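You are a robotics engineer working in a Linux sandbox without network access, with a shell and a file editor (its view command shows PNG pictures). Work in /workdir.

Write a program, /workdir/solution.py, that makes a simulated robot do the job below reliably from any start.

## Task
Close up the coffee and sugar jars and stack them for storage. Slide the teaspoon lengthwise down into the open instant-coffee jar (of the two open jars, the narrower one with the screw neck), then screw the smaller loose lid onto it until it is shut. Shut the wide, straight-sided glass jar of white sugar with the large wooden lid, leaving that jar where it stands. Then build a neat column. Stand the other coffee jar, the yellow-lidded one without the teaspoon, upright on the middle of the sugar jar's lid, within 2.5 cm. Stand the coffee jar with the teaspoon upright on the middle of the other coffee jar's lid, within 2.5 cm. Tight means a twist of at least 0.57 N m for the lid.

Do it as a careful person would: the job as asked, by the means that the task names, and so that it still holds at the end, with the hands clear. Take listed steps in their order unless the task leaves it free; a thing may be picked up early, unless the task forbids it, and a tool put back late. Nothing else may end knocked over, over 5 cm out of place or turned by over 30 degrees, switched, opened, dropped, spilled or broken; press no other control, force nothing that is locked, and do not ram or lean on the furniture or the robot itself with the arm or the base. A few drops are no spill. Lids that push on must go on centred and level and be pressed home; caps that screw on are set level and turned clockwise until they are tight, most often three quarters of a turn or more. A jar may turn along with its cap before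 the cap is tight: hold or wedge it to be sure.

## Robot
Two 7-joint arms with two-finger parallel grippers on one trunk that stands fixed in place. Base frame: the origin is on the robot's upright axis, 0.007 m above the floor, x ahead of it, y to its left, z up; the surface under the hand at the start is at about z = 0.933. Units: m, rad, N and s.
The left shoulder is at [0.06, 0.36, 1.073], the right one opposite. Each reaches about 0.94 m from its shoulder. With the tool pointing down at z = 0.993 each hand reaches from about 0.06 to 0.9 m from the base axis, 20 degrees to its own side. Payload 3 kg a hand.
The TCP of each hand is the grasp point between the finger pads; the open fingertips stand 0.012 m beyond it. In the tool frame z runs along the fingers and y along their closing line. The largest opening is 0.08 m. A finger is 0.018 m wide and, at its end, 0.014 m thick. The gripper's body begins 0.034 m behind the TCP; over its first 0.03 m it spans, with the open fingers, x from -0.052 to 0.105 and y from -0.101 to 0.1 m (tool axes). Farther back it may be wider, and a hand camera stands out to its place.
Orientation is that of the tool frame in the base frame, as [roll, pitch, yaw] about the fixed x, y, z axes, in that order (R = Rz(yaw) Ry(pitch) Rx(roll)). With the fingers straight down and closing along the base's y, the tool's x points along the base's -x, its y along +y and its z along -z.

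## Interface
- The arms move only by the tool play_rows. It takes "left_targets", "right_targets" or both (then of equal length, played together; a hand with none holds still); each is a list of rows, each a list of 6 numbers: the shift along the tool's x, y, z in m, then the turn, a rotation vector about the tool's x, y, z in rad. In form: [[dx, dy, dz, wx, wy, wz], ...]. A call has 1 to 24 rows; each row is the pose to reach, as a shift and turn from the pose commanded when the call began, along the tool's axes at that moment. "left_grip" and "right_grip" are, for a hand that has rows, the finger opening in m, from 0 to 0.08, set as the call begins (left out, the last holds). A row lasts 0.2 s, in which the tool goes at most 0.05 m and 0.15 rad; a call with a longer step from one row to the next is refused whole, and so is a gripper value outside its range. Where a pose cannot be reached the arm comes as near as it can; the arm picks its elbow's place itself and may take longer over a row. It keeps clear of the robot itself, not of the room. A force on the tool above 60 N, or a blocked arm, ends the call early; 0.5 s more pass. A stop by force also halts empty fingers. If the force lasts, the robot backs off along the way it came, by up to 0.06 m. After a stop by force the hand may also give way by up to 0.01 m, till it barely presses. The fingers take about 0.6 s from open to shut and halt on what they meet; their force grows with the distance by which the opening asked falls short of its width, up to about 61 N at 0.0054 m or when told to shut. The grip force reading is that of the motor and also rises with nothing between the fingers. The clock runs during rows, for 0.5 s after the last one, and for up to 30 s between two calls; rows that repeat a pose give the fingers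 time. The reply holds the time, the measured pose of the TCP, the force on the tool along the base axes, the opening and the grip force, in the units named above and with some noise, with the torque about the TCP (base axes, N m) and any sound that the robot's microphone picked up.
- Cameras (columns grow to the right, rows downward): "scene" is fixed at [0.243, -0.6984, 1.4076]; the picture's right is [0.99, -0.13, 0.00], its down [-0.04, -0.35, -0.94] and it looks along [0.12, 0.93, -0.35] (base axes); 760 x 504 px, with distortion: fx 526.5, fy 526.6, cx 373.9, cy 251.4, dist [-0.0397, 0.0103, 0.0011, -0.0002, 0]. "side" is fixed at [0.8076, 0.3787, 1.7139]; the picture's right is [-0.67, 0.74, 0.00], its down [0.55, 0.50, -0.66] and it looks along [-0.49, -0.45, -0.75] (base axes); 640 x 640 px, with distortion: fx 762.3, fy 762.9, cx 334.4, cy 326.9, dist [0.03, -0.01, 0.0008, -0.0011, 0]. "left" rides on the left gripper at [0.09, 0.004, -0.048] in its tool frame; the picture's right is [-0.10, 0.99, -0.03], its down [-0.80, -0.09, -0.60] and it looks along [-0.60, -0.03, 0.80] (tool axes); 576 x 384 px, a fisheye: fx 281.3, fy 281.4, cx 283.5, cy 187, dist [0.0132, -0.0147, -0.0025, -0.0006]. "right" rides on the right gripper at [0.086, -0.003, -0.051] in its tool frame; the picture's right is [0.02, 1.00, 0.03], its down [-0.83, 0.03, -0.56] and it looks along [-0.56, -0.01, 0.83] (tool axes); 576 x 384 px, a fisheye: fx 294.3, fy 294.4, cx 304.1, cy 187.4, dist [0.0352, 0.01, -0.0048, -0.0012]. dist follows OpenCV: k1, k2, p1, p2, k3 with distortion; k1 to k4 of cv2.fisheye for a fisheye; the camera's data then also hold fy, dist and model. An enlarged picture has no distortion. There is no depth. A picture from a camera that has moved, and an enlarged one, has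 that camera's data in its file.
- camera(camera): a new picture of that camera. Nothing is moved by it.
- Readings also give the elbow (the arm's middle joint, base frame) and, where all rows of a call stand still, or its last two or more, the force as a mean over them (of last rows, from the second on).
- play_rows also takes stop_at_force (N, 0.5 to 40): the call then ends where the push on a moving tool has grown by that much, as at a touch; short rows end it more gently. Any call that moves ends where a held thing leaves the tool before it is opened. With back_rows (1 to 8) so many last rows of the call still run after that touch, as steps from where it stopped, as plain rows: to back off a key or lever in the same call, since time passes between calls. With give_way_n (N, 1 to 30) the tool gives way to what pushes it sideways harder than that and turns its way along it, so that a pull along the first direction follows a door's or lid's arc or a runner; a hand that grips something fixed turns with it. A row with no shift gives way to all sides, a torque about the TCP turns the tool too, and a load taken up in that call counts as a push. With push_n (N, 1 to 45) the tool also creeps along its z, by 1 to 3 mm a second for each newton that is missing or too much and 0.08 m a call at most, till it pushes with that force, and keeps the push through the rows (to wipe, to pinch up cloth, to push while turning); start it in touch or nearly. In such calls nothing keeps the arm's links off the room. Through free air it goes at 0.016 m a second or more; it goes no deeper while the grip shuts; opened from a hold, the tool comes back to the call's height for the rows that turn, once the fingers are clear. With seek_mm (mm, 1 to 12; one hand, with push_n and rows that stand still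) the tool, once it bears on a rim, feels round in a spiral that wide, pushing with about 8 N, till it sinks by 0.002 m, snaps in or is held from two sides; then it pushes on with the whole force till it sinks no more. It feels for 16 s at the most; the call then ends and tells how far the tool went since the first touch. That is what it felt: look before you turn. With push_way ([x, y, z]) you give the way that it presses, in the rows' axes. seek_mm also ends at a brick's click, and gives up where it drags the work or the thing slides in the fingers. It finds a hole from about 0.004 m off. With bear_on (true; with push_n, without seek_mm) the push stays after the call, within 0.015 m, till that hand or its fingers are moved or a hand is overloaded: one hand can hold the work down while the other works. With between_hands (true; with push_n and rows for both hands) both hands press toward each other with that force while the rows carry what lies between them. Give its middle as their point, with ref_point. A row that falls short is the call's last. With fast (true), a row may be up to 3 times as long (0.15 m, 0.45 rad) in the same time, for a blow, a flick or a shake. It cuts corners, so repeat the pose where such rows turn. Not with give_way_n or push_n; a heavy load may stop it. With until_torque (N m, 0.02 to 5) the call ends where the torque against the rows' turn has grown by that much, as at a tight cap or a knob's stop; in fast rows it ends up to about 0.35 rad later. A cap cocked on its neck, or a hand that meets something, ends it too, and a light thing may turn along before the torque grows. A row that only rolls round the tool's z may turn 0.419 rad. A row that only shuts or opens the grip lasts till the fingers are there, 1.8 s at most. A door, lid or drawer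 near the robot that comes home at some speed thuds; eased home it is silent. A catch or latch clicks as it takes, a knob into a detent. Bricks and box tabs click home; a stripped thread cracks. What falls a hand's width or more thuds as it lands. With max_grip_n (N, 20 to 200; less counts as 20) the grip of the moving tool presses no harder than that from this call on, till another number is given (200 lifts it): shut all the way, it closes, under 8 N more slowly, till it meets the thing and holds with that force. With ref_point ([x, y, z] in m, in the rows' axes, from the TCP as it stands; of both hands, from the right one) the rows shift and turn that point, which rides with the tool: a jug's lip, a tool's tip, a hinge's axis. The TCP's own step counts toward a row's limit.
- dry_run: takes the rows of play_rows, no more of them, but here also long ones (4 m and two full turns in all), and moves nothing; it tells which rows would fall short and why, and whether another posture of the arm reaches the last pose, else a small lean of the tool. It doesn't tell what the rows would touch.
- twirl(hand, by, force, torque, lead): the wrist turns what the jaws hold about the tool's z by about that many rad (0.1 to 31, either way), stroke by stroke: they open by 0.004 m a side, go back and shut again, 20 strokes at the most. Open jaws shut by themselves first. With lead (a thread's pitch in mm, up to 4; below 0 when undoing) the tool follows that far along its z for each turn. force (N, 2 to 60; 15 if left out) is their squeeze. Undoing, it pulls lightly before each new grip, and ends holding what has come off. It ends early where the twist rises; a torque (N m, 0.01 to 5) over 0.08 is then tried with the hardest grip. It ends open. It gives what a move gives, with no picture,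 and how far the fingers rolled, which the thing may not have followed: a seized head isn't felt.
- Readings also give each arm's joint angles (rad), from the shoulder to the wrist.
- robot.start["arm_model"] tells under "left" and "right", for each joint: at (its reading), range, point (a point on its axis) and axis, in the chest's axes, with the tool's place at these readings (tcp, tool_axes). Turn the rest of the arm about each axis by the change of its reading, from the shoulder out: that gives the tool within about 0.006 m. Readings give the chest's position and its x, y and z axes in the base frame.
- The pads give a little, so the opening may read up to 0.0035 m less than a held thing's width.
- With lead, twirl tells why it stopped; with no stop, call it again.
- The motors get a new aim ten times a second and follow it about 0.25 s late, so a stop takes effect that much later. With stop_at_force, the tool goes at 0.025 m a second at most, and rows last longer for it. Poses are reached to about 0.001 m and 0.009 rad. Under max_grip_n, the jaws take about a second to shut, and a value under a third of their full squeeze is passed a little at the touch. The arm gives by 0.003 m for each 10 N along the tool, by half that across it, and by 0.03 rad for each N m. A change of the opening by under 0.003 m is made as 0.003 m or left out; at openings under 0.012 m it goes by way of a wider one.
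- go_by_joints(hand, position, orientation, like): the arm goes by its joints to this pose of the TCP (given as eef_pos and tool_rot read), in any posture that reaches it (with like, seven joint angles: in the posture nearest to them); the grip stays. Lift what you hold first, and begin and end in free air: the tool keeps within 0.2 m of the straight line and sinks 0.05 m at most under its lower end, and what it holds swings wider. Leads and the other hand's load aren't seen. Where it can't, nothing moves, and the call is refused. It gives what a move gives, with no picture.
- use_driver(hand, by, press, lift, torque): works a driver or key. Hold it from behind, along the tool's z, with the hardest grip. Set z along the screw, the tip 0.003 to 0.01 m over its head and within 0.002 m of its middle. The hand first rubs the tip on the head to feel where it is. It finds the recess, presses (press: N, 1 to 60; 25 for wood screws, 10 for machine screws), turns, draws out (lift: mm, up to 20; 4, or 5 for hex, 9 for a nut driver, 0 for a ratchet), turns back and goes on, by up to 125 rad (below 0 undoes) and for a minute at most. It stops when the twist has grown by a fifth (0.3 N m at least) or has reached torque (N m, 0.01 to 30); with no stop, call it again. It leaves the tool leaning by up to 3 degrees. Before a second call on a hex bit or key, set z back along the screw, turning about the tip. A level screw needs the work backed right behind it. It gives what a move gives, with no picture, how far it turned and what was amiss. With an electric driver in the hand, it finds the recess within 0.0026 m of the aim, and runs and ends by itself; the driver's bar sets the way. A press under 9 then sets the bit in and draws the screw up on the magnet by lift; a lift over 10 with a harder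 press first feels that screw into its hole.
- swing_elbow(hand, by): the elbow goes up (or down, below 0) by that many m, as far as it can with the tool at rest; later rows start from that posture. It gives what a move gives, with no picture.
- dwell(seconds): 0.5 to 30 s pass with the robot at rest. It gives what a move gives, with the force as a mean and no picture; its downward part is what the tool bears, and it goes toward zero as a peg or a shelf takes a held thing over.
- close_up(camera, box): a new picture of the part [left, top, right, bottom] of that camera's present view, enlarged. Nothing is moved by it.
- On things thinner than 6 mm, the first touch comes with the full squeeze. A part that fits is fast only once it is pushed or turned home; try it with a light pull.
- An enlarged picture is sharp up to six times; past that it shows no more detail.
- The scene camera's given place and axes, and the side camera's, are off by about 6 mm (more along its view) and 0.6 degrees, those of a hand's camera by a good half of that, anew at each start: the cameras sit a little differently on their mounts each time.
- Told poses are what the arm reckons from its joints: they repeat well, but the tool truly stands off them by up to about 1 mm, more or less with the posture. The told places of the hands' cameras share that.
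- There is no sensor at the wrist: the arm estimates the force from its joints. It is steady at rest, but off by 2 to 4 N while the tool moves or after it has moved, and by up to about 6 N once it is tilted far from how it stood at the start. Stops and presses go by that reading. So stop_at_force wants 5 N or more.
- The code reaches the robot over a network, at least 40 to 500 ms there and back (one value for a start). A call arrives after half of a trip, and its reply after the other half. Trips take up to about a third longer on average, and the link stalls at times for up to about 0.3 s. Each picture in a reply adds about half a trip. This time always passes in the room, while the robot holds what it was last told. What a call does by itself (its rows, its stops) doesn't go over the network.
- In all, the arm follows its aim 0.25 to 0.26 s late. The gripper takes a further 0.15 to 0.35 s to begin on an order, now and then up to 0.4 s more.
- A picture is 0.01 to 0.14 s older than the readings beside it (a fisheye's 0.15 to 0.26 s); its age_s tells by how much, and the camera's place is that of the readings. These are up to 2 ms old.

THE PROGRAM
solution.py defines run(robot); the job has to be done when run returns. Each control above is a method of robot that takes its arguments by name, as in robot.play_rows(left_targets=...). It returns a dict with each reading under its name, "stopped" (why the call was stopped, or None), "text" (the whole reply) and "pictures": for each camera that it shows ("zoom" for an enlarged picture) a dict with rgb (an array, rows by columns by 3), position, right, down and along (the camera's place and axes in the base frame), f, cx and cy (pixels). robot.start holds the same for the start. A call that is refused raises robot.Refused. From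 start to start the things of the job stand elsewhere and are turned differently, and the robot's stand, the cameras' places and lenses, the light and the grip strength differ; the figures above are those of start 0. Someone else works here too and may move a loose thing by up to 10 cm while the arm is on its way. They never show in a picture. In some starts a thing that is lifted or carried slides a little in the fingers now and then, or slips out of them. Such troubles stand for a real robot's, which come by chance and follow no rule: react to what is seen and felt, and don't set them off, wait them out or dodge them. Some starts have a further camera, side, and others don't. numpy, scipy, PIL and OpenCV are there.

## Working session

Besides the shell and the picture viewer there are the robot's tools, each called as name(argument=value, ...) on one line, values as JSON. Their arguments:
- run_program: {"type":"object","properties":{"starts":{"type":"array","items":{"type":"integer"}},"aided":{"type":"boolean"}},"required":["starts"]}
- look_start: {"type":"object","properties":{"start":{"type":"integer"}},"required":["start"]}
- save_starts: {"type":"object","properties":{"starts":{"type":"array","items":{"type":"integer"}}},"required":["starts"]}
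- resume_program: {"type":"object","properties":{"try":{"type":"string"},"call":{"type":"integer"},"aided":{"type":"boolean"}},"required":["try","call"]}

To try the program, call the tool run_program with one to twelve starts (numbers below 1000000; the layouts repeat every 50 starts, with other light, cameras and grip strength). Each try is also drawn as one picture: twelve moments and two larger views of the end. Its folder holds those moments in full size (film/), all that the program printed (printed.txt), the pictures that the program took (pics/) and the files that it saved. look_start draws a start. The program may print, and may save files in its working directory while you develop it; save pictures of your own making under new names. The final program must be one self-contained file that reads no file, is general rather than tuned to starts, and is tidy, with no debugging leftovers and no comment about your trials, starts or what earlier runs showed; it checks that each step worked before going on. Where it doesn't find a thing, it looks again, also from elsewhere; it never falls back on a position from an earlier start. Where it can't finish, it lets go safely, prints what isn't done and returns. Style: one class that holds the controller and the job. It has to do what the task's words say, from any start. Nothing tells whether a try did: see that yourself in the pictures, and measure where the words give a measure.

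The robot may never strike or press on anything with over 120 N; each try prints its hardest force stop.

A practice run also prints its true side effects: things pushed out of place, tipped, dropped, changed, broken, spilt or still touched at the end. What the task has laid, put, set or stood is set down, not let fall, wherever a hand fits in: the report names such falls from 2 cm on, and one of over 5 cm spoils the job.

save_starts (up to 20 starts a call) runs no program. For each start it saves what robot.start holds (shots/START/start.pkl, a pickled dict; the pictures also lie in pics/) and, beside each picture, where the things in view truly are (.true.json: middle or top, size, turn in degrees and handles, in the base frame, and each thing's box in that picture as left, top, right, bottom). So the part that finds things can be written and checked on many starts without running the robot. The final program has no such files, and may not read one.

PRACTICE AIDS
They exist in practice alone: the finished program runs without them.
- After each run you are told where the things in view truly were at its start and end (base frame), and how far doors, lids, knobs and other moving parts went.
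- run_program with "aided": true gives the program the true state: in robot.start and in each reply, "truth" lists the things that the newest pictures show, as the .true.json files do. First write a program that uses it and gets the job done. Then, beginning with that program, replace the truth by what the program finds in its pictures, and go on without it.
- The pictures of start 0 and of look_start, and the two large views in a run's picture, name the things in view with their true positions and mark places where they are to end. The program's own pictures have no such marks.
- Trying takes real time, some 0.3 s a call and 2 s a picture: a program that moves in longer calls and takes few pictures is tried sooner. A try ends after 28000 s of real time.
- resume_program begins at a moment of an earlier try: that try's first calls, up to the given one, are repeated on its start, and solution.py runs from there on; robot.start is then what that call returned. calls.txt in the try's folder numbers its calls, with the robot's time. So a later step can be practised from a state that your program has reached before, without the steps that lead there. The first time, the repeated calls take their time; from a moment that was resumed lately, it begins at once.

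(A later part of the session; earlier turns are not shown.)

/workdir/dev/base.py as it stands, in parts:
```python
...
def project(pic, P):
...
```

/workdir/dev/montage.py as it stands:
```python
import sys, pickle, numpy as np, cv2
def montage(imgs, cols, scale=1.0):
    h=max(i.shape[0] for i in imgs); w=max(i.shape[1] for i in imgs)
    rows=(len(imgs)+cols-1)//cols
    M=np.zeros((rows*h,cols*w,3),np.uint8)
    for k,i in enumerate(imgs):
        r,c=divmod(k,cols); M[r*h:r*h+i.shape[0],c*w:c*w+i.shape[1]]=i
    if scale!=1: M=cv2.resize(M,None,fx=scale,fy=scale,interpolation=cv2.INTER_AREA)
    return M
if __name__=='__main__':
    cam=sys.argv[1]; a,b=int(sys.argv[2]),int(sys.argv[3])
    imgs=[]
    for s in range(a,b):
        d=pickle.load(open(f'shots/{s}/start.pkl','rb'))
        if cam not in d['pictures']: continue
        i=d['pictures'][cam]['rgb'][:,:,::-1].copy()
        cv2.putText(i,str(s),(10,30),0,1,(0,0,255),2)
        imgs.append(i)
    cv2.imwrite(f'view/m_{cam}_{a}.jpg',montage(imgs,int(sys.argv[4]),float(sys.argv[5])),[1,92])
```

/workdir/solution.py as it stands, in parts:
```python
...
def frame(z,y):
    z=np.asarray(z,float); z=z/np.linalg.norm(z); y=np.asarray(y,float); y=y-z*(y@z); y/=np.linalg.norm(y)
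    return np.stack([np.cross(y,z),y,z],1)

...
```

```bash
cd /workdir && cat > dev/meas.py <<'EOF'
import sys; sys.path.insert(0,'/workdir/dev')
from base import *
from montage import montage
from scipy.optimize import least_squares
L=lambda n: pickle.load(open(f'/workdir/runs/003_start0/{n}.pkl','rb'))['pic']
a=np.linspace(0,2*np.pi,200)
def ring(c,r,z): return np.c_[c[0]+r*np.cos(a),c[1]+r*np.sin(a),c[2]+z+0*a]
def draw(n,c,rings,crop,off):
    p=L(n); im=np.clip(p['rgb'][:,:,::-1]*1.8,0,255).astype(np.uint8)
    im=cv2.resize(im,None,fx=2,fy=2,interpolation=cv2.INTER_CUBIC)
    for r,z in rings:
        uv=(project(p,ring(c,r,z))+off+0.5)*2-0.5
        print(n,r,z,((uv.min(0)+.5)/2).round(1),((uv.max(0)+.5)/2).round(1))
        for u in uv[::2]: cv2.circle(im,(int(round(u[0])),int(round(u[1]))),1,(255,0,0),-1)
    return im[:,crop[0]*2:crop[1]*2]
ims=[draw('jar',[0.372,0.174,0.933],[(0.030,0.163),(0.031,0.135),(0.04,0.108),(0.036,0.07),(0.04,0.04),(0.038,0.002)],(280,520),np.array(eval(sys.argv[1]))),
 draw('wood',[0.33,-0.113,0.933],[(0.049,0.025),(0.05,0.01),(0.045,0)],(200,600),np.array(eval(sys.argv[2]))),
 draw('sugar',[0.551,-0.052,0.933],[(0.05,0.164),(0.046,0.115),(0.05,0.004)],(240,560),np.array(eval(sys.argv[3])))]
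cv2.imwrite('/workdir/view/a.jpg',np.hstack(ims),[1,92])
EOF
python3 dev/meas.py 0,0 0,0 0,0
```

```text
jar 0.03 0.163 [304.8  34. ] [461.1  86.1]
jar 0.031 0.135 [302.5  99.5] [462.4 157. ]
jar 0.04 0.108 [279.8 153.9] [484.2 232.5]
jar 0.036 0.07 [290.7 243.4] [472.1 319.3]
jar 0.04 0.04 [281.2 305.5] [480.6 394.1]
jar 0.038 0.002 [286.9 389.3] [473.7 478.5]
wood 0.049 0.025 [197.6 105.7] [564.3 337.9]
wood 0.05 0.01 [194.8 147.8] [566.3 389.1]
wood 0.045 0 [214.  187.7] [546.6 407.2]
sugar 0.05 0.164 [273.6  24. ] [534.1 128.6]
sugar 0.046 0.115 [273.9 132.1] [507.8 238.6]
sugar 0.05 0.004 [243.9 348.2] [485.  485.3]
```

```bash
cd /workdir && mkdir -p src && cat > src/a_head.py <<'EOF'
"""Put the teaspoon into the open coffee jar, close both open jars and stack the three jars.

A tool pose is (x, y, z, heading, tilt). The closing line of the fingers is always level;
heading is the compass direction of the hand's camera side, and a positive tilt leans the
fingers that way (camera side up).
"""
import itertools

import cv2
import numpy as np
from scipy import ndimage
from scipy.optimize import least_squares
from scipy.spatial.transform import Rotation

HANDS = ("left", "right")
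OTHER = {"left": "right", "right": "left"}
SIDE = {"left": 1.0, "right": -1.0}
OPEN = 0.08
TIP_AHEAD, TIP_HALF_WIDTH = 0.012, 0.009

# The hand and wrist as balls (x, y, z, radius) in the tool frame.
HAND_BALLS = np.array(
    [(0, y, -0.056, 0.025) for y in np.linspace(-0.081, 0.081, 7)]
    + [(0, y, -0.083, 0.031) for y in np.linspace(-0.074, 0.074, 5)]
    + [(-0.040, 0, -0.063, 0.023), (0.092, 0, -0.065, 0.022), (0.050, 0, -0.085, 0.014),
       (0, 0.07, -0.118, 0.030), (0, -0.07, -0.118, 0.030), (0, 0, -0.13, 0.048),
       (0, 0, -0.17, 0.048), (0, 0, -0.21, 0.052), (0, 0, -0.25, 0.046)])


class Trouble(Exception):
    """A step did not work out."""


def wrap(angle):
    return (angle + np.pi) % (2 * np.pi) - np.pi


def compass(angle):
    return np.stack([np.cos(angle), np.sin(angle)], -1)


def axes_of(pose):
    """Tool axes (as matrix columns) of one pose or many."""
    pose = np.asarray(pose, float)
    c, s = np.cos(pose[..., 3]), np.sin(pose[..., 3])
    ct, st = np.cos(pose[..., 4]), np.sin(pose[..., 4])
    return np.stack([np.stack([ct * c, ct * s, st], -1), np.stack([s, -c, 0 * c], -1),
                     np.stack([st * c, st * s, -ct], -1)], -1)


def pose_at(point, heading, tilt, in_tool=(0, 0, 0)):
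    """The pose that brings the tool-frame point in_tool to the given point."""
    pose = np.array([*point, heading, tilt], float)
    pose[:3] -= axes_of(pose) @ np.asarray(in_tool, float)
    return pose


def at_height(pose, z):
    return np.array([pose[0], pose[1], z, pose[3], pose[4]])


def raised(pose, dz):
    return at_height(pose, pose[2] + dz)


def backed(pose, distance):
    """The pose drawn back along its own fingers."""
    return pose_at(pose[:3], pose[3], pose[4], (0, 0, distance))

EOF
cat > src/b_arm.py <<'EOF'

# ---------------------------------------------------------------- arm model

def arm_from(model, chest):
    axes = np.array(model["axis"], float)
    axes /= np.linalg.norm(axes, axis=1, keepdims=True)
    return {"at": np.array(model["at"]), "range": np.array(model["range"]), "axes": axes,
            "skew": np.array([np.cross(np.eye(3), axis) for axis in axes]),
            "points": np.array(model["point"]) + chest, "tcp": np.array(model["tcp"]) + chest,
            "tool": Rotation.from_matrix(np.array(model["tool_axes"]).T).as_matrix()}


def forward(arm, q):
    """TCP, tool axes, joint points and joint axes for each row of joint angles."""
    turn, shift = np.broadcast_to(np.eye(3), (len(q), 3, 3)), np.zeros((len(q), 3))
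    points, axes = [], []
    for angle, point, axis, skew in zip((q - arm["at"]).T, arm["points"], arm["axes"], arm["skew"]):
        points.append(turn @ point + shift)
        axes.append(turn @ axis)
        angle = angle[:, None, None]
        turn = turn @ (np.eye(3) + np.sin(angle) * skew + (1 - np.cos(angle)) * (skew @ skew))
        shift = points[-1] - turn @ point
    return turn @ arm["tcp"] + shift, turn @ arm["tool"], np.stack(points, 1), np.stack(axes, 1)


def inverse(arm, q, poses, rounds, relax=0.0):
    """Least-change joint angles for the poses, and the error that is left."""
    want = axes_of(poses)
    low, high = arm["range"].T
    for left in range(rounds, -1, -1):
        tcp, tool, points, axes = forward(arm, q)
        error = np.hstack([poses[:, :3] - tcp, 0.5 * np.cross(tool, want, axis=1).sum(2)])
        if not left:
            return q, np.linalg.norm(error * [1, 1, 1, 0.2, 0.2, 0.2], axis=1)
        jac_t = np.concatenate([np.cross(axes, tcp[:, None] - points), axes], 2)
        jac = jac_t.transpose(0, 2, 1)
        ease = -relax * ((2 * q - low - high) / (high - low))[..., None] ** 7
        step = (ease + jac_t @ np.linalg.solve(jac @ jac_t + 1e-4 * np.eye(6),
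                                               error[..., None] - jac @ ease))[..., 0]
        step /= np.maximum(1, np.abs(step).max(1, keepdims=True) / 0.4)
        q = np.clip(q + step, low, high)


def first_posture(arm, poses, swivel):
    """Elbow-up joint angles for the poses, with the elbow swung sideways by about swivel."""
    hand = np.sign(arm["axes"][0, 2])
    wrist = poses[:, :3] - 0.2 * axes_of(poses)[:, :, 2] - arm["points"][0]
    bearing = np.arctan2(wrist[:, 1], wrist[:, 0])
    q = np.tile([0, -0.1, swivel, 1.7, 0, 1.6, 0], (len(poses), 1))
    q[:, 0] = hand * bearing - swivel
    middle = arm["range"][6].mean()
    q[:, 6] = middle + wrap(hand * (bearing + np.pi - poses[:, 3]) - middle)
    q, _ = inverse(arm, np.clip(q, *arm["range"].T), poses, 14, relax=0.5)
    return inverse(arm, q, poses, 2)


def arm_balls(arm, q, gap):
    """Centres and radii of balls that cover fingers (the first four), hand and arm."""
    tcp, tool, points, axes = forward(arm, q)
    fingers = [(0, s * (gap / 2 + out), z, r) for s in (1, -1)
               for out, z, r in ((0.006, 0.002, 0.011), (0.014, -0.022, 0.014))]
    local = np.vstack([fingers, HAND_BALLS])
    shoulder, upper, elbow, wrist = points[:, 0], points[:, 2], points[:, 3], points[:, 4]
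    fore = axes[:, 4] * np.sign(np.sum(axes[:, 4] * (wrist - elbow), 1, keepdims=True))
    links = [(shoulder + f * (upper - shoulder), 0.075) for f in (0.5, 0.8)]
    links += [(elbow, 0.10), (wrist, 0.06)]
    links += [(wrist - d * fore, 0.065) for d in (0.2, 0.27, 0.33)]
    links += [(wrist - d * fore + s * axes[:, 5], 0.055) for d in (0, 0.1) for s in (-0.06, 0.06)]
    centres = tcp[:, None] + local[:, :3] @ tool.transpose(0, 2, 1)
    return (np.concatenate([centres, np.stack([c for c, _ in links], 1)], 1),
            np.r_[local[:, 3], [r for _, r in links]])


def strain(arm, q):
    """How awkward postures are: near a joint's end, or stretched."""
    spare = np.minimum(q - arm["range"][:, 0], arm["range"][:, 1] - q).min(1)
    return (np.maximum(0, 1 - spare / 0.35) ** 2 * 6
            + np.maximum(0, (0.95 - q[:, 3]) / 0.35) ** 2 * 3)


def post_clearance(centres, radii, posts):
    """Least distance of each set of balls from upright cylinders (x, y, radius, top)."""
    least = np.full(len(centres), 1.0)
    for x, y, radius, top in posts:
        out = np.maximum(np.hypot(centres[..., 0] - x, centres[..., 1] - y) - radius, 0)
        least = np.minimum(least, (np.hypot(out, np.maximum(centres[..., 2] - top, 0)) - radii).min(1))
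    return least

EOF
cat > dev/t_job.py <<'EOF'

class Job:
    def __init__(self, robot):
        self.robot = robot
        self.now = dict(robot.start)
        chest = np.array(self.now["chest position"])
        self.arms = {h: arm_from(ARM[h], chest) for h in HANDS}
        self.aim, self.aim_axes = {}, {}
        for hand in HANDS:
            self.resync(hand)
    def reading(self, hand, name):
        return np.array(self.now[f"{hand}_{name}"], float)
    def tool_axes(self, hand):
        return Rotation.from_euler("xyz", self.reading(hand, "tool_rot")).as_matrix()
    def resync(self, hand):
        axes = self.tool_axes(hand)
        self.aim_axes[hand] = axes
        self.aim[hand] = np.r_[self.reading(hand, "eef_pos"), np.arctan2(axes[0, 1], -axes[1, 1]), np.arctan2(axes[2, 0], -axes[2, 2])]
    def call(self, name, **kw):
        reply = getattr(self.robot, name)(**kw)
        self.now.update(reply)
        if 'short' in reply['text'] or 'sound' in reply['text'] or reply['stopped']: print('   !!',name,[l for l in reply['text'].split('\n') if not l.startswith(('left_','right_','chest','head','left joints','right joints'))])
        return reply
    def move(self, goals, speed=0.2, grips=None, **options):
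        lines = {}
        for hand, goal in goals.items():
            change = np.asarray(goal, float) - self.aim[hand]
            change[3] = wrap(change[3])
            lines[hand] = (self.aim[hand].copy(), change)
        length = max(max(np.linalg.norm(c[:3]), 0.3 * np.linalg.norm(c[3:])) for _, c in lines.values())
        count = int(length / (0.2 * speed)) + 1
        steps = np.r_[0.3, 0.7, np.ones(count - 2), 0.7, 0.3] if count > 2 else np.ones(count)
        shares = np.cumsum(steps) / steps.sum()
        for part in np.array_split(shares, -(-len(shares) // 22)):
            args, ends = dict(options), {}
            for hand, (origin, change) in lines.items():
                poses = origin + part[:, None] * change
                axes = self.aim_axes[hand]
                args[f"{hand}_targets"] = np.hstack([(poses[:, :3] - self.aim[hand][:3]) @ axes, Rotation.from_matrix(axes.T @ axes_of(poses)).as_rotvec()]).tolist()
                if grips is not None: args[f"{hand}_grip"] = grips
                ends[hand] = poses[-1]
            reply = self.call("play_rows", **args)
            for hand, end in ends.items():
                self.aim[hand], self.aim_axes[hand] = end, axes_of(end)
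                if reply["stopped"]: self.resync(hand)
            if reply["stopped"]: break
        return reply
    def grip(self,hand,gap,**kw):
        return self.call('play_rows',**{hand+'_targets':[[0]*6],hand+'_grip':gap},**kw)
    def fly(self,hand,pose,sw=0):
        q,e=first_posture(self.arms[hand],np.array([pose],float),sw)
        self.call('go_by_joints',hand=hand,position=list(map(float,pose[:3])),orientation=Rotation.from_matrix(axes_of(pose)).as_euler('xyz').tolist(),like=q[0].tolist())
        print('fly',hand,q.round(2),e.round(4),self.reading(hand,'joint angles'))
        self.aim[hand], self.aim_axes[hand] = np.array(pose,float), axes_of(pose)
    def show(self,tag,*hands):
        for h in hands:
            r=self.reading
            print(tag,h[0],self.now['t'],r(h,'eef_pos'),'err',((r(h,'eef_pos')-self.aim[h][:3])*1000).round(1),(Rotation.from_matrix(self.tool_axes(h)@self.aim_axes[h].T).as_rotvec()*1000).round(0),'F',r(h,'contact_force'),'T',r(h,'torque'),'gap',r(h,'finger_gap'),r(h,'finger_force'))
    def truth(self,name,size=None):
        print('      ',[(t['centre'],t['yaw'],t['tilt'],t['foot_top_z']) for t in self.now['truth'] if 'size' in t and 'centre' in t and t['name'].startswith(name) and (size is None or abs(max(t['size'])-size)<0.004)])
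EOF
cat > dev/p4.py <<'EOF'
def run(robot):
    global ARM
    np.set_printoptions(suppress=True)
    ARM=robot.start['arm_model']
    j=Job(robot); T=0.937; rad=np.radians
    lid=np.array([0.323,-0.188]); sugar=np.array([0.546,-0.233]); jar=np.array([0.374,0.085])
    # spoon
    h='right'; sp=np.array([0.31,-0.087]); yaw=rad(-22); t=rad(45)
    h='left'
    j.fly('right',[0.38,-0.42,1.38,np.pi,0])
    end=sp-0.07*compass(yaw)
    g=pose_at([*(end+0.014*compass(yaw)),T],yaw,t,(-0.009,0,0.012))
    for hh in HANDS: print(hh,[first_posture(j.arms[hh],np.array([g]),sw) for sw in (0,)])
    j.fly('left',[0.38,0.1,1.38,np.pi,0])
    def pair(c,z,phi,out,t=rad(45),gap=0.045):
        d=np.sqrt(0.05**2-(gap/2)**2)+out
        return {'left':pose_at([*(c-d*compass(phi)),z],phi,t,(0.009,0,0.012)),'right':pose_at([*(c+d*compass(phi)),z],phi+np.pi,t,(0.009,0,0.012))}
    phi=rad(-65)
    P=pair(lid,T+0.33,phi,0.05)
    for h in HANDS: j.fly(h,P[h])
    j.move(pair(lid,T+0.1,phi,0.012),grips=0.045); j.show('hover',*HANDS)
    j.move(pair(lid,T+0.019,phi,0.012),0.08); j.show('down',*HANDS)
    for out in (0.003,0.001,-0.001,-0.003,-0.005):
        j.move(pair(lid,T+0.019,phi,out),0.02); j.show(f'in{out}',*HANDS); j.truth('lid',0.1)
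    j.move(pair(lid,T+0.06,phi,out),0.05); j.show('lift',*HANDS); j.truth('lid',0.1)
    j.move(pair(lid,T+0.24,phi,out),0.1); j.show('lift',*HANDS); j.truth('lid',0.1)
    robot.camera(camera='left'); robot.camera(camera='right')
    j.move(pair(sugar,T+0.24,phi,out),0.1); j.show('over',*HANDS); j.truth('lid',0.1)
    j.move(pair(sugar,T+0.195,phi,out),0.05); j.show('over',*HANDS); j.truth('lid',0.1)
    robot.camera(camera='left'); robot.camera(camera='side')
    for z in (0.183,0.18,0.177,0.174,0.171,0.169):
        j.move(pair(sugar,T+z,phi,out),0.02); j.show(f'z{z}',*HANDS); j.truth('lid',0.1)
    j.move(pair(sugar,T+z,phi,0.02),0.03); j.show('off',*HANDS); j.truth('lid',0.1); j.truth('glass')
    j.move(pair(sugar,T+0.33,phi,0.05))
    j.fly('left',[0.38,0.4,1.38,np.pi,0])
    h='right'
    j.fly(h,[*sugar,T+0.3,np.pi,0])
    j.move({h:[*sugar,T+0.21,np.pi,0]},grips=0.04)
    j.move({h:[*sugar,T+0.17,np.pi,0]},0.02,stop_at_force=6); j.show('touch',h); j.truth('lid',0.1)
    for f in (10,25,45):
        j.call('play_rows',right_targets=[[0]*6]*8,push_n=f); j.show(f'push{f}',h); j.truth('lid',0.1)
    j.call('dwell',seconds=1); j.show('dwell',h)
    j.move({h:[*sugar,T+0.25,np.pi,0]}); j.show('up',h); j.truth('lid',0.1); j.truth('glass')
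EOF
cat src/a_head.py src/b_arm.py dev/t_job.py dev/p4.py > solution.py
```

```text
(no output)
```

run_program(starts=[1], aided=true)

```text
start 1: the program ran to its end; ended at 67 s after 36 calls; force stops 0; side effects: none; picture: runs/006_start1/film.png
truly, at the start (base frame, m): teaspoon middle [0.31, -0.087, 0.944], turned -22.0 degrees; coffee jar top [0.374, 0.085, 0.941], turned -93.0 degrees; coffee jar middle [0.374, 0.085, 1.018], turned -93.0 degrees; glass storage jar middle [0.546, -0.233, 1.019], turned -1.0 degrees; coffee jar middle [0.543, -0.032, 1.018], turned -102.0 degrees; lid middle [0.323, -0.188, 0.95], turned -93.0 degrees; lid middle [0.543, -0.032, 1.09], turned -102.0 degrees; lid middle [0.556, 0.155, 0.95], turned -95.0 degrees
truly, at the end (base frame, m): teaspoon middle [0.309, 0.007, 0.944], turned -46.0 degrees; coffee jar top [0.374, 0.085, 0.941], turned -93.0 degrees; coffee jar middle [0.374, 0.085, 1.018], turned -93.0 degrees; glass storage jar middle [0.546, -0.233, 1.019], turned -1.0 degrees; coffee jar middle [0.543, -0.032, 1.018], turned -102.0 degrees; lid middle [0.546, -0.233, 1.104], turned -97.0 degrees; lid middle [0.543, -0.032, 1.09], turned -102.0 degrees; saucer middle [0.595, -0.407, 0.947], turned -127.0 degrees; spray bottle trigger middle [0.73, -0.533, 1.162], turned to -0.0 degrees (shut 0.0, open 20.0); spray bottle middle [0.74, -0.569, 1.072], turned -74.0 degrees; woven bamboo tray middle [0.921, -0.276, 0.976], turned -74.0 degrees; enamel mug middle [0.293, -0.524, 0.977], turned -100.0 degrees; lid middle [0.556, 0.155, 0.95], turned -95.0 degrees
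truly, parts that move: spray bottle trigger turns from 0 (shut) to 20 (open) degrees: -0 at the start, -0 to -0 on the way, -0 at the end
5.] F [-9.4  9.2  3. ] T [ 0.19 -0.09  0.04] gap 0.0456 2.2
z0.171 r 40.8 [ 0.5707 -0.2862  1.1109] err [ 1.7 -3.8  0.8] [-1. -0. -6.] F [ 5.4 -7.8  1.6] T [ 0.26  0.05 -0.02] gap 0.0454 2.0
       [([0.547, -0.233, 1.105], -99.0, 0, [1.092, 1.118])]
z0.169 l 41.7 [ 0.5216 -0.1815  1.1088] err [-1.4  2.1  0.7] [-2. -0. -6.] F [-9.1  9.1  1.9] T [ 0.23 -0.07  0.11] gap 0.0456 3.1
z0.169 r 41.7 [ 0.5705 -0.2864  1.1087] err [ 1.5 -4.   0.6] [-1. -0. -6.] F [ 6.4 -6.7  0.5] T [0.27 0.03 0.12] gap 0.0454 2.2
       [([0.547, -0.234, 1.105], -99.0, 0, [1.092, 1.118])]
off l 43.8 [ 0.5126 -0.1612  1.1083] err [ 0.2 -0.3  0.2] [-2. -0.  0.] F [-1.6  0.3  1.8] T [ 0.29 -0.14  0.14] gap 0.0451 0.1
off r 43.8 [ 0.5789 -0.3048  1.1081] err [-0.7  0.3 -0. ] [-1.  1. -1.] F [ 0.8  1.6 -0.1] T [0.17 0.17 0.15] gap 0.0451 0.1
       [([0.546, -0.233, 1.105], -97.0, 0, [1.092, 1.118])]
       [([0.546, -0.233, 1.019], -1.0, 0, [0.937, 1.101])]
fly left [[-0.12 -0.57  0.    1.81 -0.    1.9  -0.12]] [0.] [-0.115 -0.572 -0.005  1.81  -0.002  1.902 -0.119]
fly right [[ 0.26 -0.18  0.    1.85  0.    1.48  0.26]] [0.] [ 0.236 -0.18   0.019  1.848  0.003  1.477  0.251]
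   !! play_rows ['t: 56.9', 'heard: snap', "stopped in row 8 (right hand): the force on the tool changed by as much as was asked; the commanded pose now lies on the row's line, as far along as the tool got"]
touch r 56.9 [ 0.5457 -0.2328  1.1292] err [0. 0. 0.] [0. 0. 0.] F [ 0.  -0.9  0.6] T [-0.02  0.06 -0.06] gap 0.04 0.1
       [([0.546, -0.233, 1.104], -97.0, 0, [1.091, 1.117])]
push10 r 59.2 [ 0.5457 -0.2328  1.1291] err [ 0.   0.  -0.1] [ 0. -4. -0.] F [-1.8 -1.3  9.8] T [-0.07  0.14 -0.07] gap 0.04 0.1
       [([0.546, -0.233, 1.104], -97.0, 0, [1.091, 1.117])]
push25 r 61.5 [ 0.5458 -0.2327  1.1291] err [ 0.1  0.1 -0.1] [ 1. -7.  0.] F [-4.2 -2.3 25. ] T [-0.1   0.28 -0.06] gap 0.04 0.1
       [([0.546, -0.233, 1.104], -97.0, 0, [1.091, 1.117])]
push45 r 63.8 [ 0.5458 -0.2326  1.129 ] err [ 0.1  0.2 -0.2] [  1. -10.   2.] F [-8.2 -4.2 45.8] T [-0.17  0.51 -0.02] gap 0.04 0.1
       [([0.546, -0.233, 1.104], -97.0, 0, [1.091, 1.117])]
dwell r 65.5 [ 0.5459 -0.2325  1.129 ] err [ 0.2  0.3 -0.2] [  1. -10.   2.] F [-7.4 -3.7 45.6] T [-0.17  0.51 -0.01] gap 0.04 0.1
up r 66.6 [ 0.5459 -0.2335  1.1626] err [ -0.1  -0.5 -24.4] [-0.  2.  2.] F [ 0.5  1.5 -1.6] T [-0.21  0.01 -0.15] gap 0.04 0.0
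       [([0.546, -0.233, 1.104], -97.0, 0, [1.091, 1.117])]
       [([0.546, -0.233, 1.019], -1.0, 0, [0.937, 1.101])]
```

```bash
cd /workdir && cat runs/006_start1/printed.txt | cut -c1-250 | sed 's/ T \[[^]]*\]//' | head -62
```

```text
fly right [[-0.19 -0.56 -0.    1.8  -0.    1.9  -0.19]] [0.] [-0.171 -0.56  -0.005  1.799 -0.005  1.902 -0.175]
left [(array([[ 0.87049595, -0.12029575,  0.33256677,  2.62972229, -1.50300296,
         0.51041355, -0.97769333]]), array([0.]))]
right [(array([[ 1.15802683, -0.29225947,  0.13564494,  2.78663606, -0.93529714,
         0.99575722, -0.79823903]]), array([0.]))]
fly left [[ 0.67 -0.32  0.01  1.6   0.    1.86  0.68]] [0.] [ 0.682 -0.319  0.     1.602 -0.002  1.857  0.679]
fly left [[ 1.39 -0.59 -0.24  2.42 -0.27  0.52 -2.97]] [0.] [ 1.396 -0.59  -0.246  2.426 -0.278  0.513 -2.957]
fly right [[-0.19 -0.54 -0.02  2.17  0.65  1.96  1.05]] [0.] [-0.188 -0.539 -0.019  2.169  0.651  1.962  1.047]
hover l 15.2 [ 0.2926 -0.1228  1.0386] err [-0.2  0.4 -0.5] [-2.  0.  0.] F [-1.6 -0.1  0.4] gap 0.0451 0.1
hover r 15.2 [ 0.3523 -0.2531  1.039 ] err [-0.9 -0.3 -0.1] [1. 1. 0.] F [0.7 0.8 0.6] gap 0.0451 0.1
down l 17.5 [ 0.2926 -0.1231  0.9579] err [-0.2  0.1 -0.2] [-2.  0.  0.] F [-2.2 -0.4  1.4] gap 0.0451 0.0
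down r 17.5 [ 0.3532 -0.2525  0.9579] err [-0.   0.3 -0.2] [ 1.  2. -1.] F [1.4 0.1 2.2] gap 0.0451 0.1
in0.003 l 19.2 [ 0.2963 -0.132   0.9583] err [-0.3 -0.6  0.2] [-0.  1.  1.] F [-2.3 -0.2  0.4] gap 0.0451 0.1
in0.003 r 19.2 [ 0.3492 -0.245   0.958 ] err [-0.2 -0.4 -0.1] [-1.  1. -0.] F [ 0.9 -0.7  0.7] gap 0.0451 0.0
       [([0.323, -0.188, 0.95], -93.0, 0, [0.937, 0.962])]
in0.001 l 20.1 [ 0.2973 -0.1328  0.958 ] err [-0.1  0.4 -0.1] [-2.  0.  0.] F [-2.3  0.   0.7] gap 0.0451 0.1
in0.001 r 20.1 [ 0.3484 -0.2428  0.9581] err [-0.2  0.  -0. ] [-1.  1. -0.] F [ 1.4 -0.4 -0.8] gap 0.0451 0.0
       [([0.323, -0.188, 0.95], -93.0, 0, [0.937, 0.962])]
in-0.001 l 21.0 [ 0.2981 -0.1348  0.9579] err [-0.2  0.2 -0.2] [-1.  1.  0.] F [-3.1  0.9  0.6] gap 0.0451 0.2
in-0.001 r 21.0 [ 0.3477 -0.2411  0.9585] err [-0.  -0.1  0.4] [-1.  1. -0.] F [ 1.4 -2.  -0.4] gap 0.0451 0.4
       [([0.323, -0.188, 0.95], -97.0, 0, [0.937, 0.962])]
in-0.003 l 21.9 [ 0.2979 -0.1357  0.9579] err [-1.2  1.1 -0.2] [-1.  1. -1.] F [-5.   4.8  0.5] gap 0.0451 1.2
in-0.003 r 21.9 [ 0.3477 -0.2412  0.9589] err [ 0.8 -2.   0.8] [-1.  0. -1.] F [ 2.7 -5.6 -1.1] gap 0.0451 1.1
       [([0.323, -0.188, 0.95], -98.0, 0, [0.937, 0.962])]
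in-0.005 l 22.8 [ 0.2982 -0.1359  0.9569] err [-1.8  2.7 -1.2] [3. 2. 0.] F [-7.8  9.6  0.6] gap 0.0454 1.7
in-0.005 r 22.8 [ 0.3483 -0.2405  0.9588] err [ 2.3 -3.1  0.7] [-3. -2. -3.] F [  5.7 -10.9  -0.6] gap 0.0454 2.4
       [([0.324, -0.188, 0.95], -99.0, 0, [0.937, 0.963])]
lift l 24.9 [ 0.2986 -0.136   0.9985] err [-1.4  2.6 -0.6] [ 3.  2. -1.] F [-9.5 10.1  0.1] gap 0.0454 2.1
lift r 24.9 [ 0.3479 -0.2404  1.0008] err [ 1.9 -3.   1.7] [-3. -2. -4.] F [  6.7 -11.1   0.4] gap 0.0456 2.7
       [([0.324, -0.188, 0.991], -99.0, 1, [0.977, 1.005])]
lift l 28.1 [ 0.2984 -0.1363  1.1793] err [-1.6  2.3  0.2] [ 0.  0. -4.] F [-8.3 10.4  0.1] gap 0.0456 2.7
lift r 28.1 [ 0.3477 -0.2412  1.1796] err [ 1.7 -3.8  0.5] [-3. -2. -8.] F [ 6.2 -9.4 -0.3] gap 0.0454 2.1
       [([0.324, -0.188, 1.171], -99.0, 1, [1.157, 1.185])]
over l 32.6 [ 0.5218 -0.1817  1.1799] err [-1.2  1.9  0.8] [ 1. -1. -4.] F [-8.8  6.7  0.7] gap 0.0454 2.5
over r 32.6 [ 0.5707 -0.2867  1.179 ] err [ 1.7 -4.3 -0.1] [ -2.   0. -10.] F [ 6.  -6.7  0.3] gap 0.0454 2.2
       [([0.547, -0.234, 1.171], -99.0, 1, [1.157, 1.185])]
over l 34.7 [ 0.5222 -0.1815  1.1346] err [-0.8  2.1  0.5] [ 1. -1. -4.] F [-8.2  8.   1.2] gap 0.0454 2.6
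over r 34.7 [ 0.5713 -0.2866  1.1351] err [ 2.3 -4.2  1. ] [ -1.  -1. -10.] F [ 7.  -9.   1.6] gap 0.0454 2.5
       [([0.547, -0.234, 1.126], -99.0, 1, [1.112, 1.14])]
z0.183 l 37.2 [ 0.5221 -0.1814  1.1223] err [-0.9  2.2  0.2] [ 0.  0. -4.] F [-8.6  8.9  1.8] gap 0.0454 2.4
z0.183 r 37.2 [ 0.571  -0.2863  1.1229] err [ 2.  -3.9  0.8] [-3. -1. -9.] F [ 8.8 -9.   2.1] gap 0.0456 2.4
       [([0.547, -0.234, 1.114], -99.0, 1, [1.1, 1.128])]
z0.18 l 38.1 [ 0.5223 -0.1815  1.1186] err [-0.7  2.1 -0.5] [ 0.  0. -4.] F [-7.2  7.7  1.3] gap 0.0454 2.0
z0.18 r 38.1 [ 0.5717 -0.2861  1.1191] err [ 2.7 -3.7 -0. ] [-1. -0. -8.] F [ 6.3 -7.9  1.7] gap 0.0454 2.0
       [([0.547, -0.233, 1.11], -99.0, 1, [1.096, 1.124])]
z0.177 l 39.0 [ 0.5219 -0.1814  1.1161] err [-1.1  2.2 -0. ] [ 0.  0. -4.] F [-8.   8.1  1.5] gap 0.0454 2.0
z0.177 r 39.0 [ 0.571  -0.2864  1.1174] err [ 2.  -4.   1.3] [-1. -0. -8.] F [ 7.2 -7.4  0.7] gap 0.0454 1.9
       [([0.547, -0.233, 1.108], -99.0, 1, [1.094, 1.122])]
z0.174 l 39.9 [ 0.5213 -0.1814  1.1133] err [-1.7  2.2  0.2] [-2. -0. -4.] F [-8.4  8.8  2.9] gap 0.0454 2.7
z0.174 r 39.9 [ 0.5711 -0.286   1.1142] err [ 2.1 -3.6  1.1] [-1. -0. -5.] F [ 5.  -7.7  1.1] gap 0.0454 1.6
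       [([0.547, -0.233, 1.105], -99.0, 0, [1.092, 1.118])]
z0.171 l 40.8 [ 0.5218 -0.1812  1.111 ] err [-1.2  2.4  0.9] [-2.  0. -5.] F [-9.4  9.2  3. ] gap 0.0456 2.2
z0.171 r 40.8 [ 0.5707 -0.2862  1.1109] err [ 1.7 -3.8  0.8] [-1. -0. -6.] F [ 5.4 -7.8  1.6] gap 0.0454 2.0
       [([0.547, -0.233, 1.105], -99.0, 0, [1.092, 1.118])]
z0.169 l 41.7 [ 0.5216 -0.1815  1.1088] err [-1.4  2.1  0.7] [-2. -0. -6.] F [-9.1  9.1  1.9] gap 0.0456 3.1
z0.169 r 41.7 [ 0.5705 -0.2864  1.1087] err [ 1.5 -4.   0.6] [-1. -0. -6.] F [ 6.4 -6.7  0.5] gap 0.0454 2.2
       [([0.547, -0.234, 1.105], -99.0, 0, [1.092, 1.118])]
off l 43.8 [ 0.5126 -0.1612  1.1083] err [ 0.2 -0.3  0.2] [-2. -0.  0.] F [-1.6  0.3  1.8] gap 0.0451 0.1
off r 43.8 [ 0.5789 -0.3048  1.1081] err [-0.7  0.3 -0. ] [-1.  1. -1.] F [ 0.8  1.6 -0.1] gap 0.0451 0.1
       [([0.546, -0.233, 1.105], -97.0, 0, [1.092, 1.118])]
       [([0.546, -0.233, 1.019], -1.0, 0, [0.937, 1.101])]
fly left [[-0.12 -0.57  0.    1.81 -0.    1.9  -0.12]] [0.] [-0.115 -0.572 -0.005  1.81  -0.002  1.902 -0.119]
```

View /workdir/runs/006_start1/film.png

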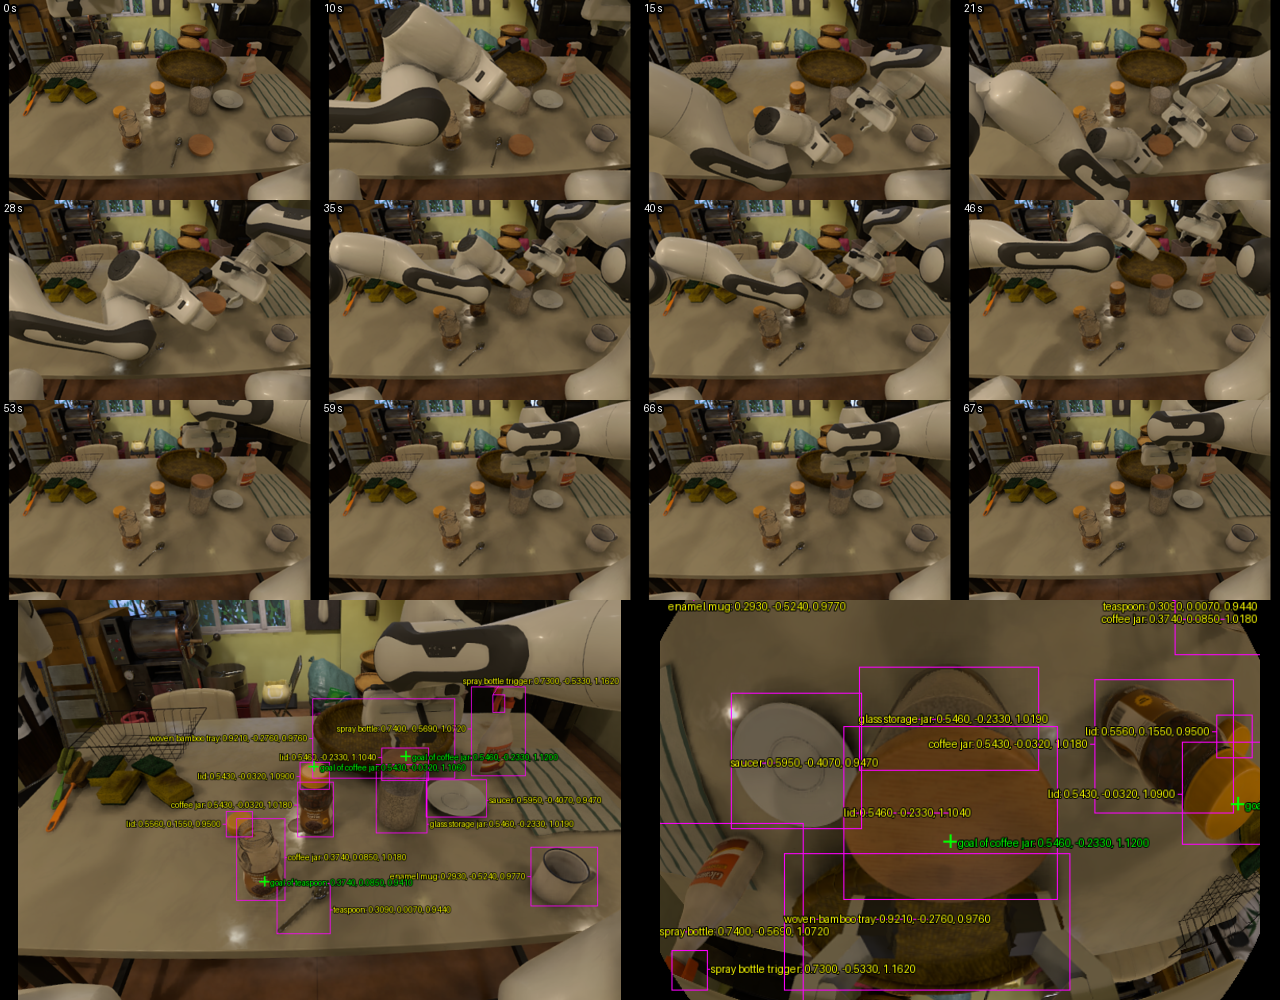

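```bash
cd /workdir && cat > dev/p5.py <<'EOF'
def run(robot):
    global ARM
    np.set_printoptions(suppress=True)
    ARM=robot.start['arm_model']
    j=Job(robot); rad=np.radians
    th=[t for t in robot.start['truth'] if 'centre' in t]
    S=lambda: [t for t in j.now['truth'] if t['name']=='teaspoon'][0]
    T=S()['foot_top_z'][0]
    jar=np.array([t for t in robot.start['truth'] if 'top' in t and t['name']=='coffee jar'][0]['top'][:2])
    cap=np.array([t for t in th if t['name']=='lid' and t['size'][0]<0.08 and t['centre'][2]<1][0]['centre'][:2])
    h='left'; t=rad(47)
    j.fly('right',[0.38,-0.42,1.38,np.pi,0])
    def G():
        sp=np.array(S()['centre'][:2]); yaw=rad(S()['yaw'])
        return pose_at([*(sp-0.058*compass(yaw)),T],yaw,t,(-0.009,0,0.012))
    g=G()
    j.fly(h,raised(g,0.3))
    j.move({h:raised(g,0.08)},grips=0.035); j.truth('teaspoon')
    g=G()
    j.move({h:raised(g,0.02)}); j.truth('teaspoon')
    j.move({h:raised(g,-0.01)},0.02,stop_at_force=5); j.show('touch',h); print(g)
    j.move({h:raised(j.aim[h],0.0007)},0.02); j.show('up',h)
    j.grip(h,0.0,max_grip_n=30); j.show('grip',h); j.truth('teaspoon')
    g=j.aim[h].copy()
    j.move({h:raised(g,0.05)},0.1); j.show('lift',h); j.truth('teaspoon'); robot.camera(camera=h)
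    j.move({h:raised(g,0.34)}); j.truth('teaspoon')
    hd=rad(40); t2=t-np.pi/2
    c=jar+0.008*compass(hd)
    j.move({h:[*c,T+0.34,hd,t2]}); j.show('over',h); j.truth('teaspoon'); robot.camera(camera=h)
    j.move({h:[*c,T+0.19,hd,t2]},0.1); j.show('in',h); j.truth('teaspoon'); robot.camera(camera=h)
    c=jar-0.002*compass(hd)
    j.move({h:[*c,T+0.175,hd,t2+rad(14)]},0.05); j.show('in',h); j.truth('teaspoon')
    j.move({h:[*c,T+0.13,hd,t2+rad(14)]},0.02,stop_at_force=5); j.show('in',h); j.truth('teaspoon'); j.truth('coffee'); robot.camera(camera=h)
    j.grip(h,float(j.reading(h,'finger_gap'))+0.004); j.show('open',h); j.truth('teaspoon'); j.truth('coffee')
    j.move({h:raised(j.aim[h],0.15)},0.1); j.truth('teaspoon'); j.truth('coffee'); robot.camera(camera=h)
    j.fly(h,[*cap,T+0.3,np.pi,0])
    j.move({h:[*cap,T+0.019,np.pi,0]},grips=0.08)
    j.grip(h,0.0,max_grip_n=200); j.show('grip',h)
    j.move({h:[*cap,T+0.24,np.pi,0]})
    hd=np.pi+0.7
    j.move({h:[*jar,T+0.24,hd,0]})
    j.move({h:[*jar,T+0.195,hd,0]})
    j.move({h:[*jar,T+0.15,hd,0]},0.02,stop_at_force=5); j.show('touch',h); j.truth('lid',0.066)
    z=j.aim[h][2]-0.003
    for k in range(1,6):
        j.move({h:[*jar,z-0.0006*k,hd-k,0]}); j.show('turn',h); j.truth('lid',0.066); j.truth('coffee')
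    j.move({h:[*jar,T+0.40,hd-5,0]},0.1); j.show('lift',h); j.truth('coffee')
    c=np.array([0.42,0.05]); hd=np.pi
    j.move({h:[*c,T+0.40,hd-2,0]}); j.move({h:[*c,T+0.40,hd,0]}); j.show('there',h); j.truth('coffee'); j.truth('lid',0.066)
    w=pose_at([*c,T+0.40-0.088],-np.pi/2,-np.pi/2,(0,0,0.007))
    j.fly('right',backed(w,0.14))
    j.move({'right':w},0.08,grips=0.08); j.show('waist',*HANDS); j.truth('coffee'); robot.camera(camera='right'); robot.camera(camera='side')
    j.grip('right',0.0); j.show('waist',*HANDS); j.truth('coffee')
    for k in range(1,14):
        j.move({h:[*c,T+0.40,hd-0.05*k,0]}); j.show('tight',*HANDS); j.truth('lid',0.066); j.truth('coffee')
        if j.reading(h,'torque')[2]>1.2: break
    j.grip('right',0.08); j.show('open',*HANDS)
    j.move({'right':backed(w,0.14)},0.08); j.truth('coffee')
EOF
cat src/a_head.py src/b_arm.py dev/t_job.py dev/p5.py > solution.py
```

```text
(no output)
```

run_program(starts=[15], aided=true)

```text
start 15: the program ran to its end; ended at 109 s after 55 calls; force stops 2, the hardest at 114 N; side effects: coffee jar/cap is still touched; picture: runs/007_start15/film.png
truly, at the start (base frame, m): teaspoon middle [0.352, -0.031, 0.94], turned -40.0 degrees; coffee jar top [0.348, 0.096, 0.937], turned 25.0 degrees; coffee jar middle [0.348, 0.096, 1.014], turned 25.0 degrees; glass storage jar middle [0.465, -0.219, 1.015], turned 23.0 degrees; coffee jar middle [0.561, -0.047, 1.014], turned 108.0 degrees; lid middle [0.31, -0.186, 0.945], turned -96.0 degrees; lid middle [0.561, -0.047, 1.086], turned 108.0 degrees; lid middle [0.551, 0.159, 0.946], turned -96.0 degrees
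truly, at the end (base frame, m): teaspoon middle [0.352, -0.031, 0.94], turned -40.0 degrees; coffee jar top [0.318, 0.118, 0.937], turned -172.0 degrees; coffee jar middle [0.318, 0.118, 1.014], turned -172.0 degrees; glass storage jar middle [0.465, -0.219, 1.015], turned 23.0 degrees; coffee jar middle [0.561, -0.047, 1.014], turned 108.0 degrees; lid middle [0.31, -0.186, 0.945], turned -96.0 degrees; lid middle [0.561, -0.047, 1.086], turned 108.0 degrees; lid middle [0.42, 0.049, 1.327], turned -133.0 degrees
truly, parts that move: spray bottle trigger turns from 0 (shut) to 20 (open) degrees: -0 at the start, -0 to -0 on the way, -0 at the end
-0.17] gap 0.0 28.6
       [([0.561, -0.047, 1.086], 108.0, 0, [1.073, 1.099]), ([0.42, 0.049, 1.327], -122.0, 1, [1.313, 1.34])]
       [([0.318, 0.118, 1.014], -172.0, 0, [0.933, 1.096]), ([0.561, -0.047, 1.014], 108.0, 0, [0.933, 1.096])]
tight l 100.9 [0.4195 0.0494 1.333 ] err [-0.5 -0.6 -0. ] [ 2. -3.  1.] F [ 1.7  1.7 -0.4] T [-0.39  0.32  0.16] gap 0.0648 40.5
tight r 100.9 [0.4203 0.0429 1.245 ] err [ 0.3 -0.1  0. ] [-0. -0.  3.] F [-1.3 -1.7  0.5] T [ 0.22 -0.12 -0.15] gap 0.0 28.6
       [([0.561, -0.047, 1.086], 108.0, 0, [1.073, 1.099]), ([0.42, 0.049, 1.327], -125.0, 1, [1.313, 1.34])]
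       [([0.318, 0.118, 1.014], -172.0, 0, [0.933, 1.096]), ([0.561, -0.047, 1.014], 108.0, 0, [0.933, 1.096])]
tight l 101.9 [0.4195 0.0494 1.333 ] err [-0.5 -0.6 -0. ] [ 2. -4.  2.] F [1.4 0.1 1.6] T [-0.23  0.14  0.14] gap 0.0648 39.9
tight r 101.9 [0.4203 0.0429 1.245 ] err [ 0.3 -0.1  0. ] [-0. -0.  5.] F [-1.4 -1.6  0.5] T [ 0.22 -0.13 -0.16] gap 0.0 28.3
       [([0.561, -0.047, 1.086], 108.0, 0, [1.073, 1.099]), ([0.42, 0.049, 1.327], -128.0, 1, [1.313, 1.34])]
       [([0.318, 0.118, 1.014], -172.0, 0, [0.933, 1.096]), ([0.561, -0.047, 1.014], 108.0, 0, [0.933, 1.096])]
tight l 103.0 [0.4195 0.0494 1.333 ] err [-0.5 -0.6 -0. ] [ 2. -4.  1.] F [0.6 1.  0.4] T [-0.38  0.22 -0.09] gap 0.0648 40.4
tight r 103.0 [0.4202 0.0429 1.245 ] err [ 0.2 -0.1  0. ] [0. 0. 4.] F [-1.5 -1.6  0.4] T [ 0.21 -0.12 -0.17] gap 0.0 28.7
       [([0.561, -0.047, 1.086], 108.0, 0, [1.073, 1.099]), ([0.42, 0.049, 1.327], -131.0, 1, [1.313, 1.34])]
       [([0.318, 0.118, 1.014], -172.0, 0, [0.933, 1.096]), ([0.561, -0.047, 1.014], 108.0, 0, [0.933, 1.096])]
tight l 103.9 [0.4195 0.0493 1.333 ] err [-0.5 -0.7 -0. ] [ 2. -3.  2.] F [ 1.7 -0.4  0.6] T [-0.19  0.36 -0.03] gap 0.0648 39.9
tight r 103.9 [0.4202 0.0429 1.245 ] err [ 0.2 -0.1  0. ] [0. 0. 5.] F [-1.3 -1.7  0.4] T [ 0.23 -0.11 -0.15] gap 0.0 28.3
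       [([0.561, -0.047, 1.086], 108.0, 0, [1.073, 1.099]), ([0.42, 0.049, 1.327], -133.0, 1, [1.313, 1.34])]
       [([0.318, 0.118, 1.014], -172.0, 0, [0.933, 1.096]), ([0.561, -0.047, 1.014], 108.0, 0, [0.933, 1.096])]
open l 105.5 [0.4195 0.0494 1.333 ] err [-0.5 -0.6 -0. ] [ 2. -3.  2.] F [ 1.5 -0.3  0.4] T [-0.21  0.34 -0.02] gap 0.0648 39.9
open r 105.5 [0.4203 0.0429 1.245 ] err [ 0.3 -0.1  0. ] [0. 0. 5.] F [-1.4 -1.7  0.4] T [ 0.22 -0.12 -0.15] gap 0.08 0.1
       [([0.318, 0.118, 1.014], -172.0, 0, [0.933, 1.096]), ([0.561, -0.047, 1.014], 108.0, 0, [0.933, 1.096])]
```

```bash
cd /workdir && cat runs/007_start15/printed.txt | cut -c1-330 | sed 's/ T \[[^]]*\]//' | head -22
```

```text
fly right [[-0.18 -0.56  0.    1.8  -0.    1.9  -0.18]] [0.] [-0.173 -0.564 -0.009  1.803 -0.003  1.902 -0.182]
fly left [[ 1.02 -0.8  -0.02  2.63 -0.44  0.56 -2.56]] [0.] [ 1.04  -0.805 -0.038  2.628 -0.471  0.565 -2.536]
   !! play_rows ['t: 9.1', 'stops so far: 1, the hardest at 114 N', 'stopped in row 8 (left hand): the force on the tool passed its limit at 114 N (the readings are from after the stop); the commanded pose is now the measured one']
       [([0.352, -0.031, 0.94], -40.0, 0, [0.933, 0.947])]
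   !! play_rows ['t: 10.4', 'stops so far: 2, the hardest at 114 N', 'stopped in row 3 (left hand): the force on the tool passed its limit at 97 N (the readings are from after the stop); the commanded pose is now the measured one']
       [([0.352, -0.031, 0.94], -40.0, 0, [0.933, 0.947])]
   !! play_rows ['t: 12.1', 'stops so far: 2, the hardest at 114 N', "stopped in row 4 (left hand): the force on the tool changed by as much as was asked; the commanded pose now lies on the row's line, as far along as the tool got"]
touch l 12.1 [0.3038 0.0003 1.0748] err [0. 0. 0.] [0. 0. 0.] F [-1.3 -0.1 -1.4] gap 0.0352 0.0
[ 0.3055484   0.00797752  0.94776616 -0.6981317   0.82030475]
up l 13.2 [0.3041 0.0006 1.0763] err [0.3 0.3 0.8] [-4. -1. -1.] F [-1.9 -1.2 -2.3] gap 0.0352 0.0
grip l 15.1 [0.304  0.0005 1.0759] err [0.2 0.2 0.4] [-4. -1. -1.] F [-1.5 -0.5 -1.9] gap 0.0 6.4
       [([0.352, -0.031, 0.94], -40.0, 0, [0.933, 0.947])]
lift l 17.0 [0.3039 0.0007 1.1257] err [0.1 0.4 0.2] [-4. -1. -1.] F [-1.5 -0.5 -3. ] gap 0.0 6.2
       [([0.352, -0.031, 0.94], -40.0, 0, [0.933, 0.947])]
       [([0.352, -0.031, 0.94], -40.0, 0, [0.933, 0.947])]
over l 24.7 [0.3549 0.1022 1.2733] err [0.8 1.1 0.3] [-6. -2. -3.] F [0.3 0.1 3. ] gap 0.0 5.9
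       [([0.352, -0.031, 0.94], -40.0, 0, [0.933, 0.947])]
in l 28.2 [0.3549 0.1014 1.1227] err [ 0.8  0.3 -0.3] [-5. -1. -6.] F [2.  0.9 0.1] gap 0.0 6.4
       [([0.352, -0.031, 0.94], -40.0, 0, [0.933, 0.947])]
in l 31.4 [0.3481 0.0948 1.1104] err [1.6 0.1 2.4] [-8.  0. -6.] F [-1.5  1.4  6.8] gap 0.0 5.3
       [([0.352, -0.031, 0.94], -40.0, 0, [0.933, 0.947])]
   !! play_rows ['t: 32.9', 'stops so far: 2, the hardest at 114 N', "stopped in row 3 (left hand): the force on the tool changed by as much as was asked; the commanded pose now lies on the row's line, as far along as the tool got"]
```

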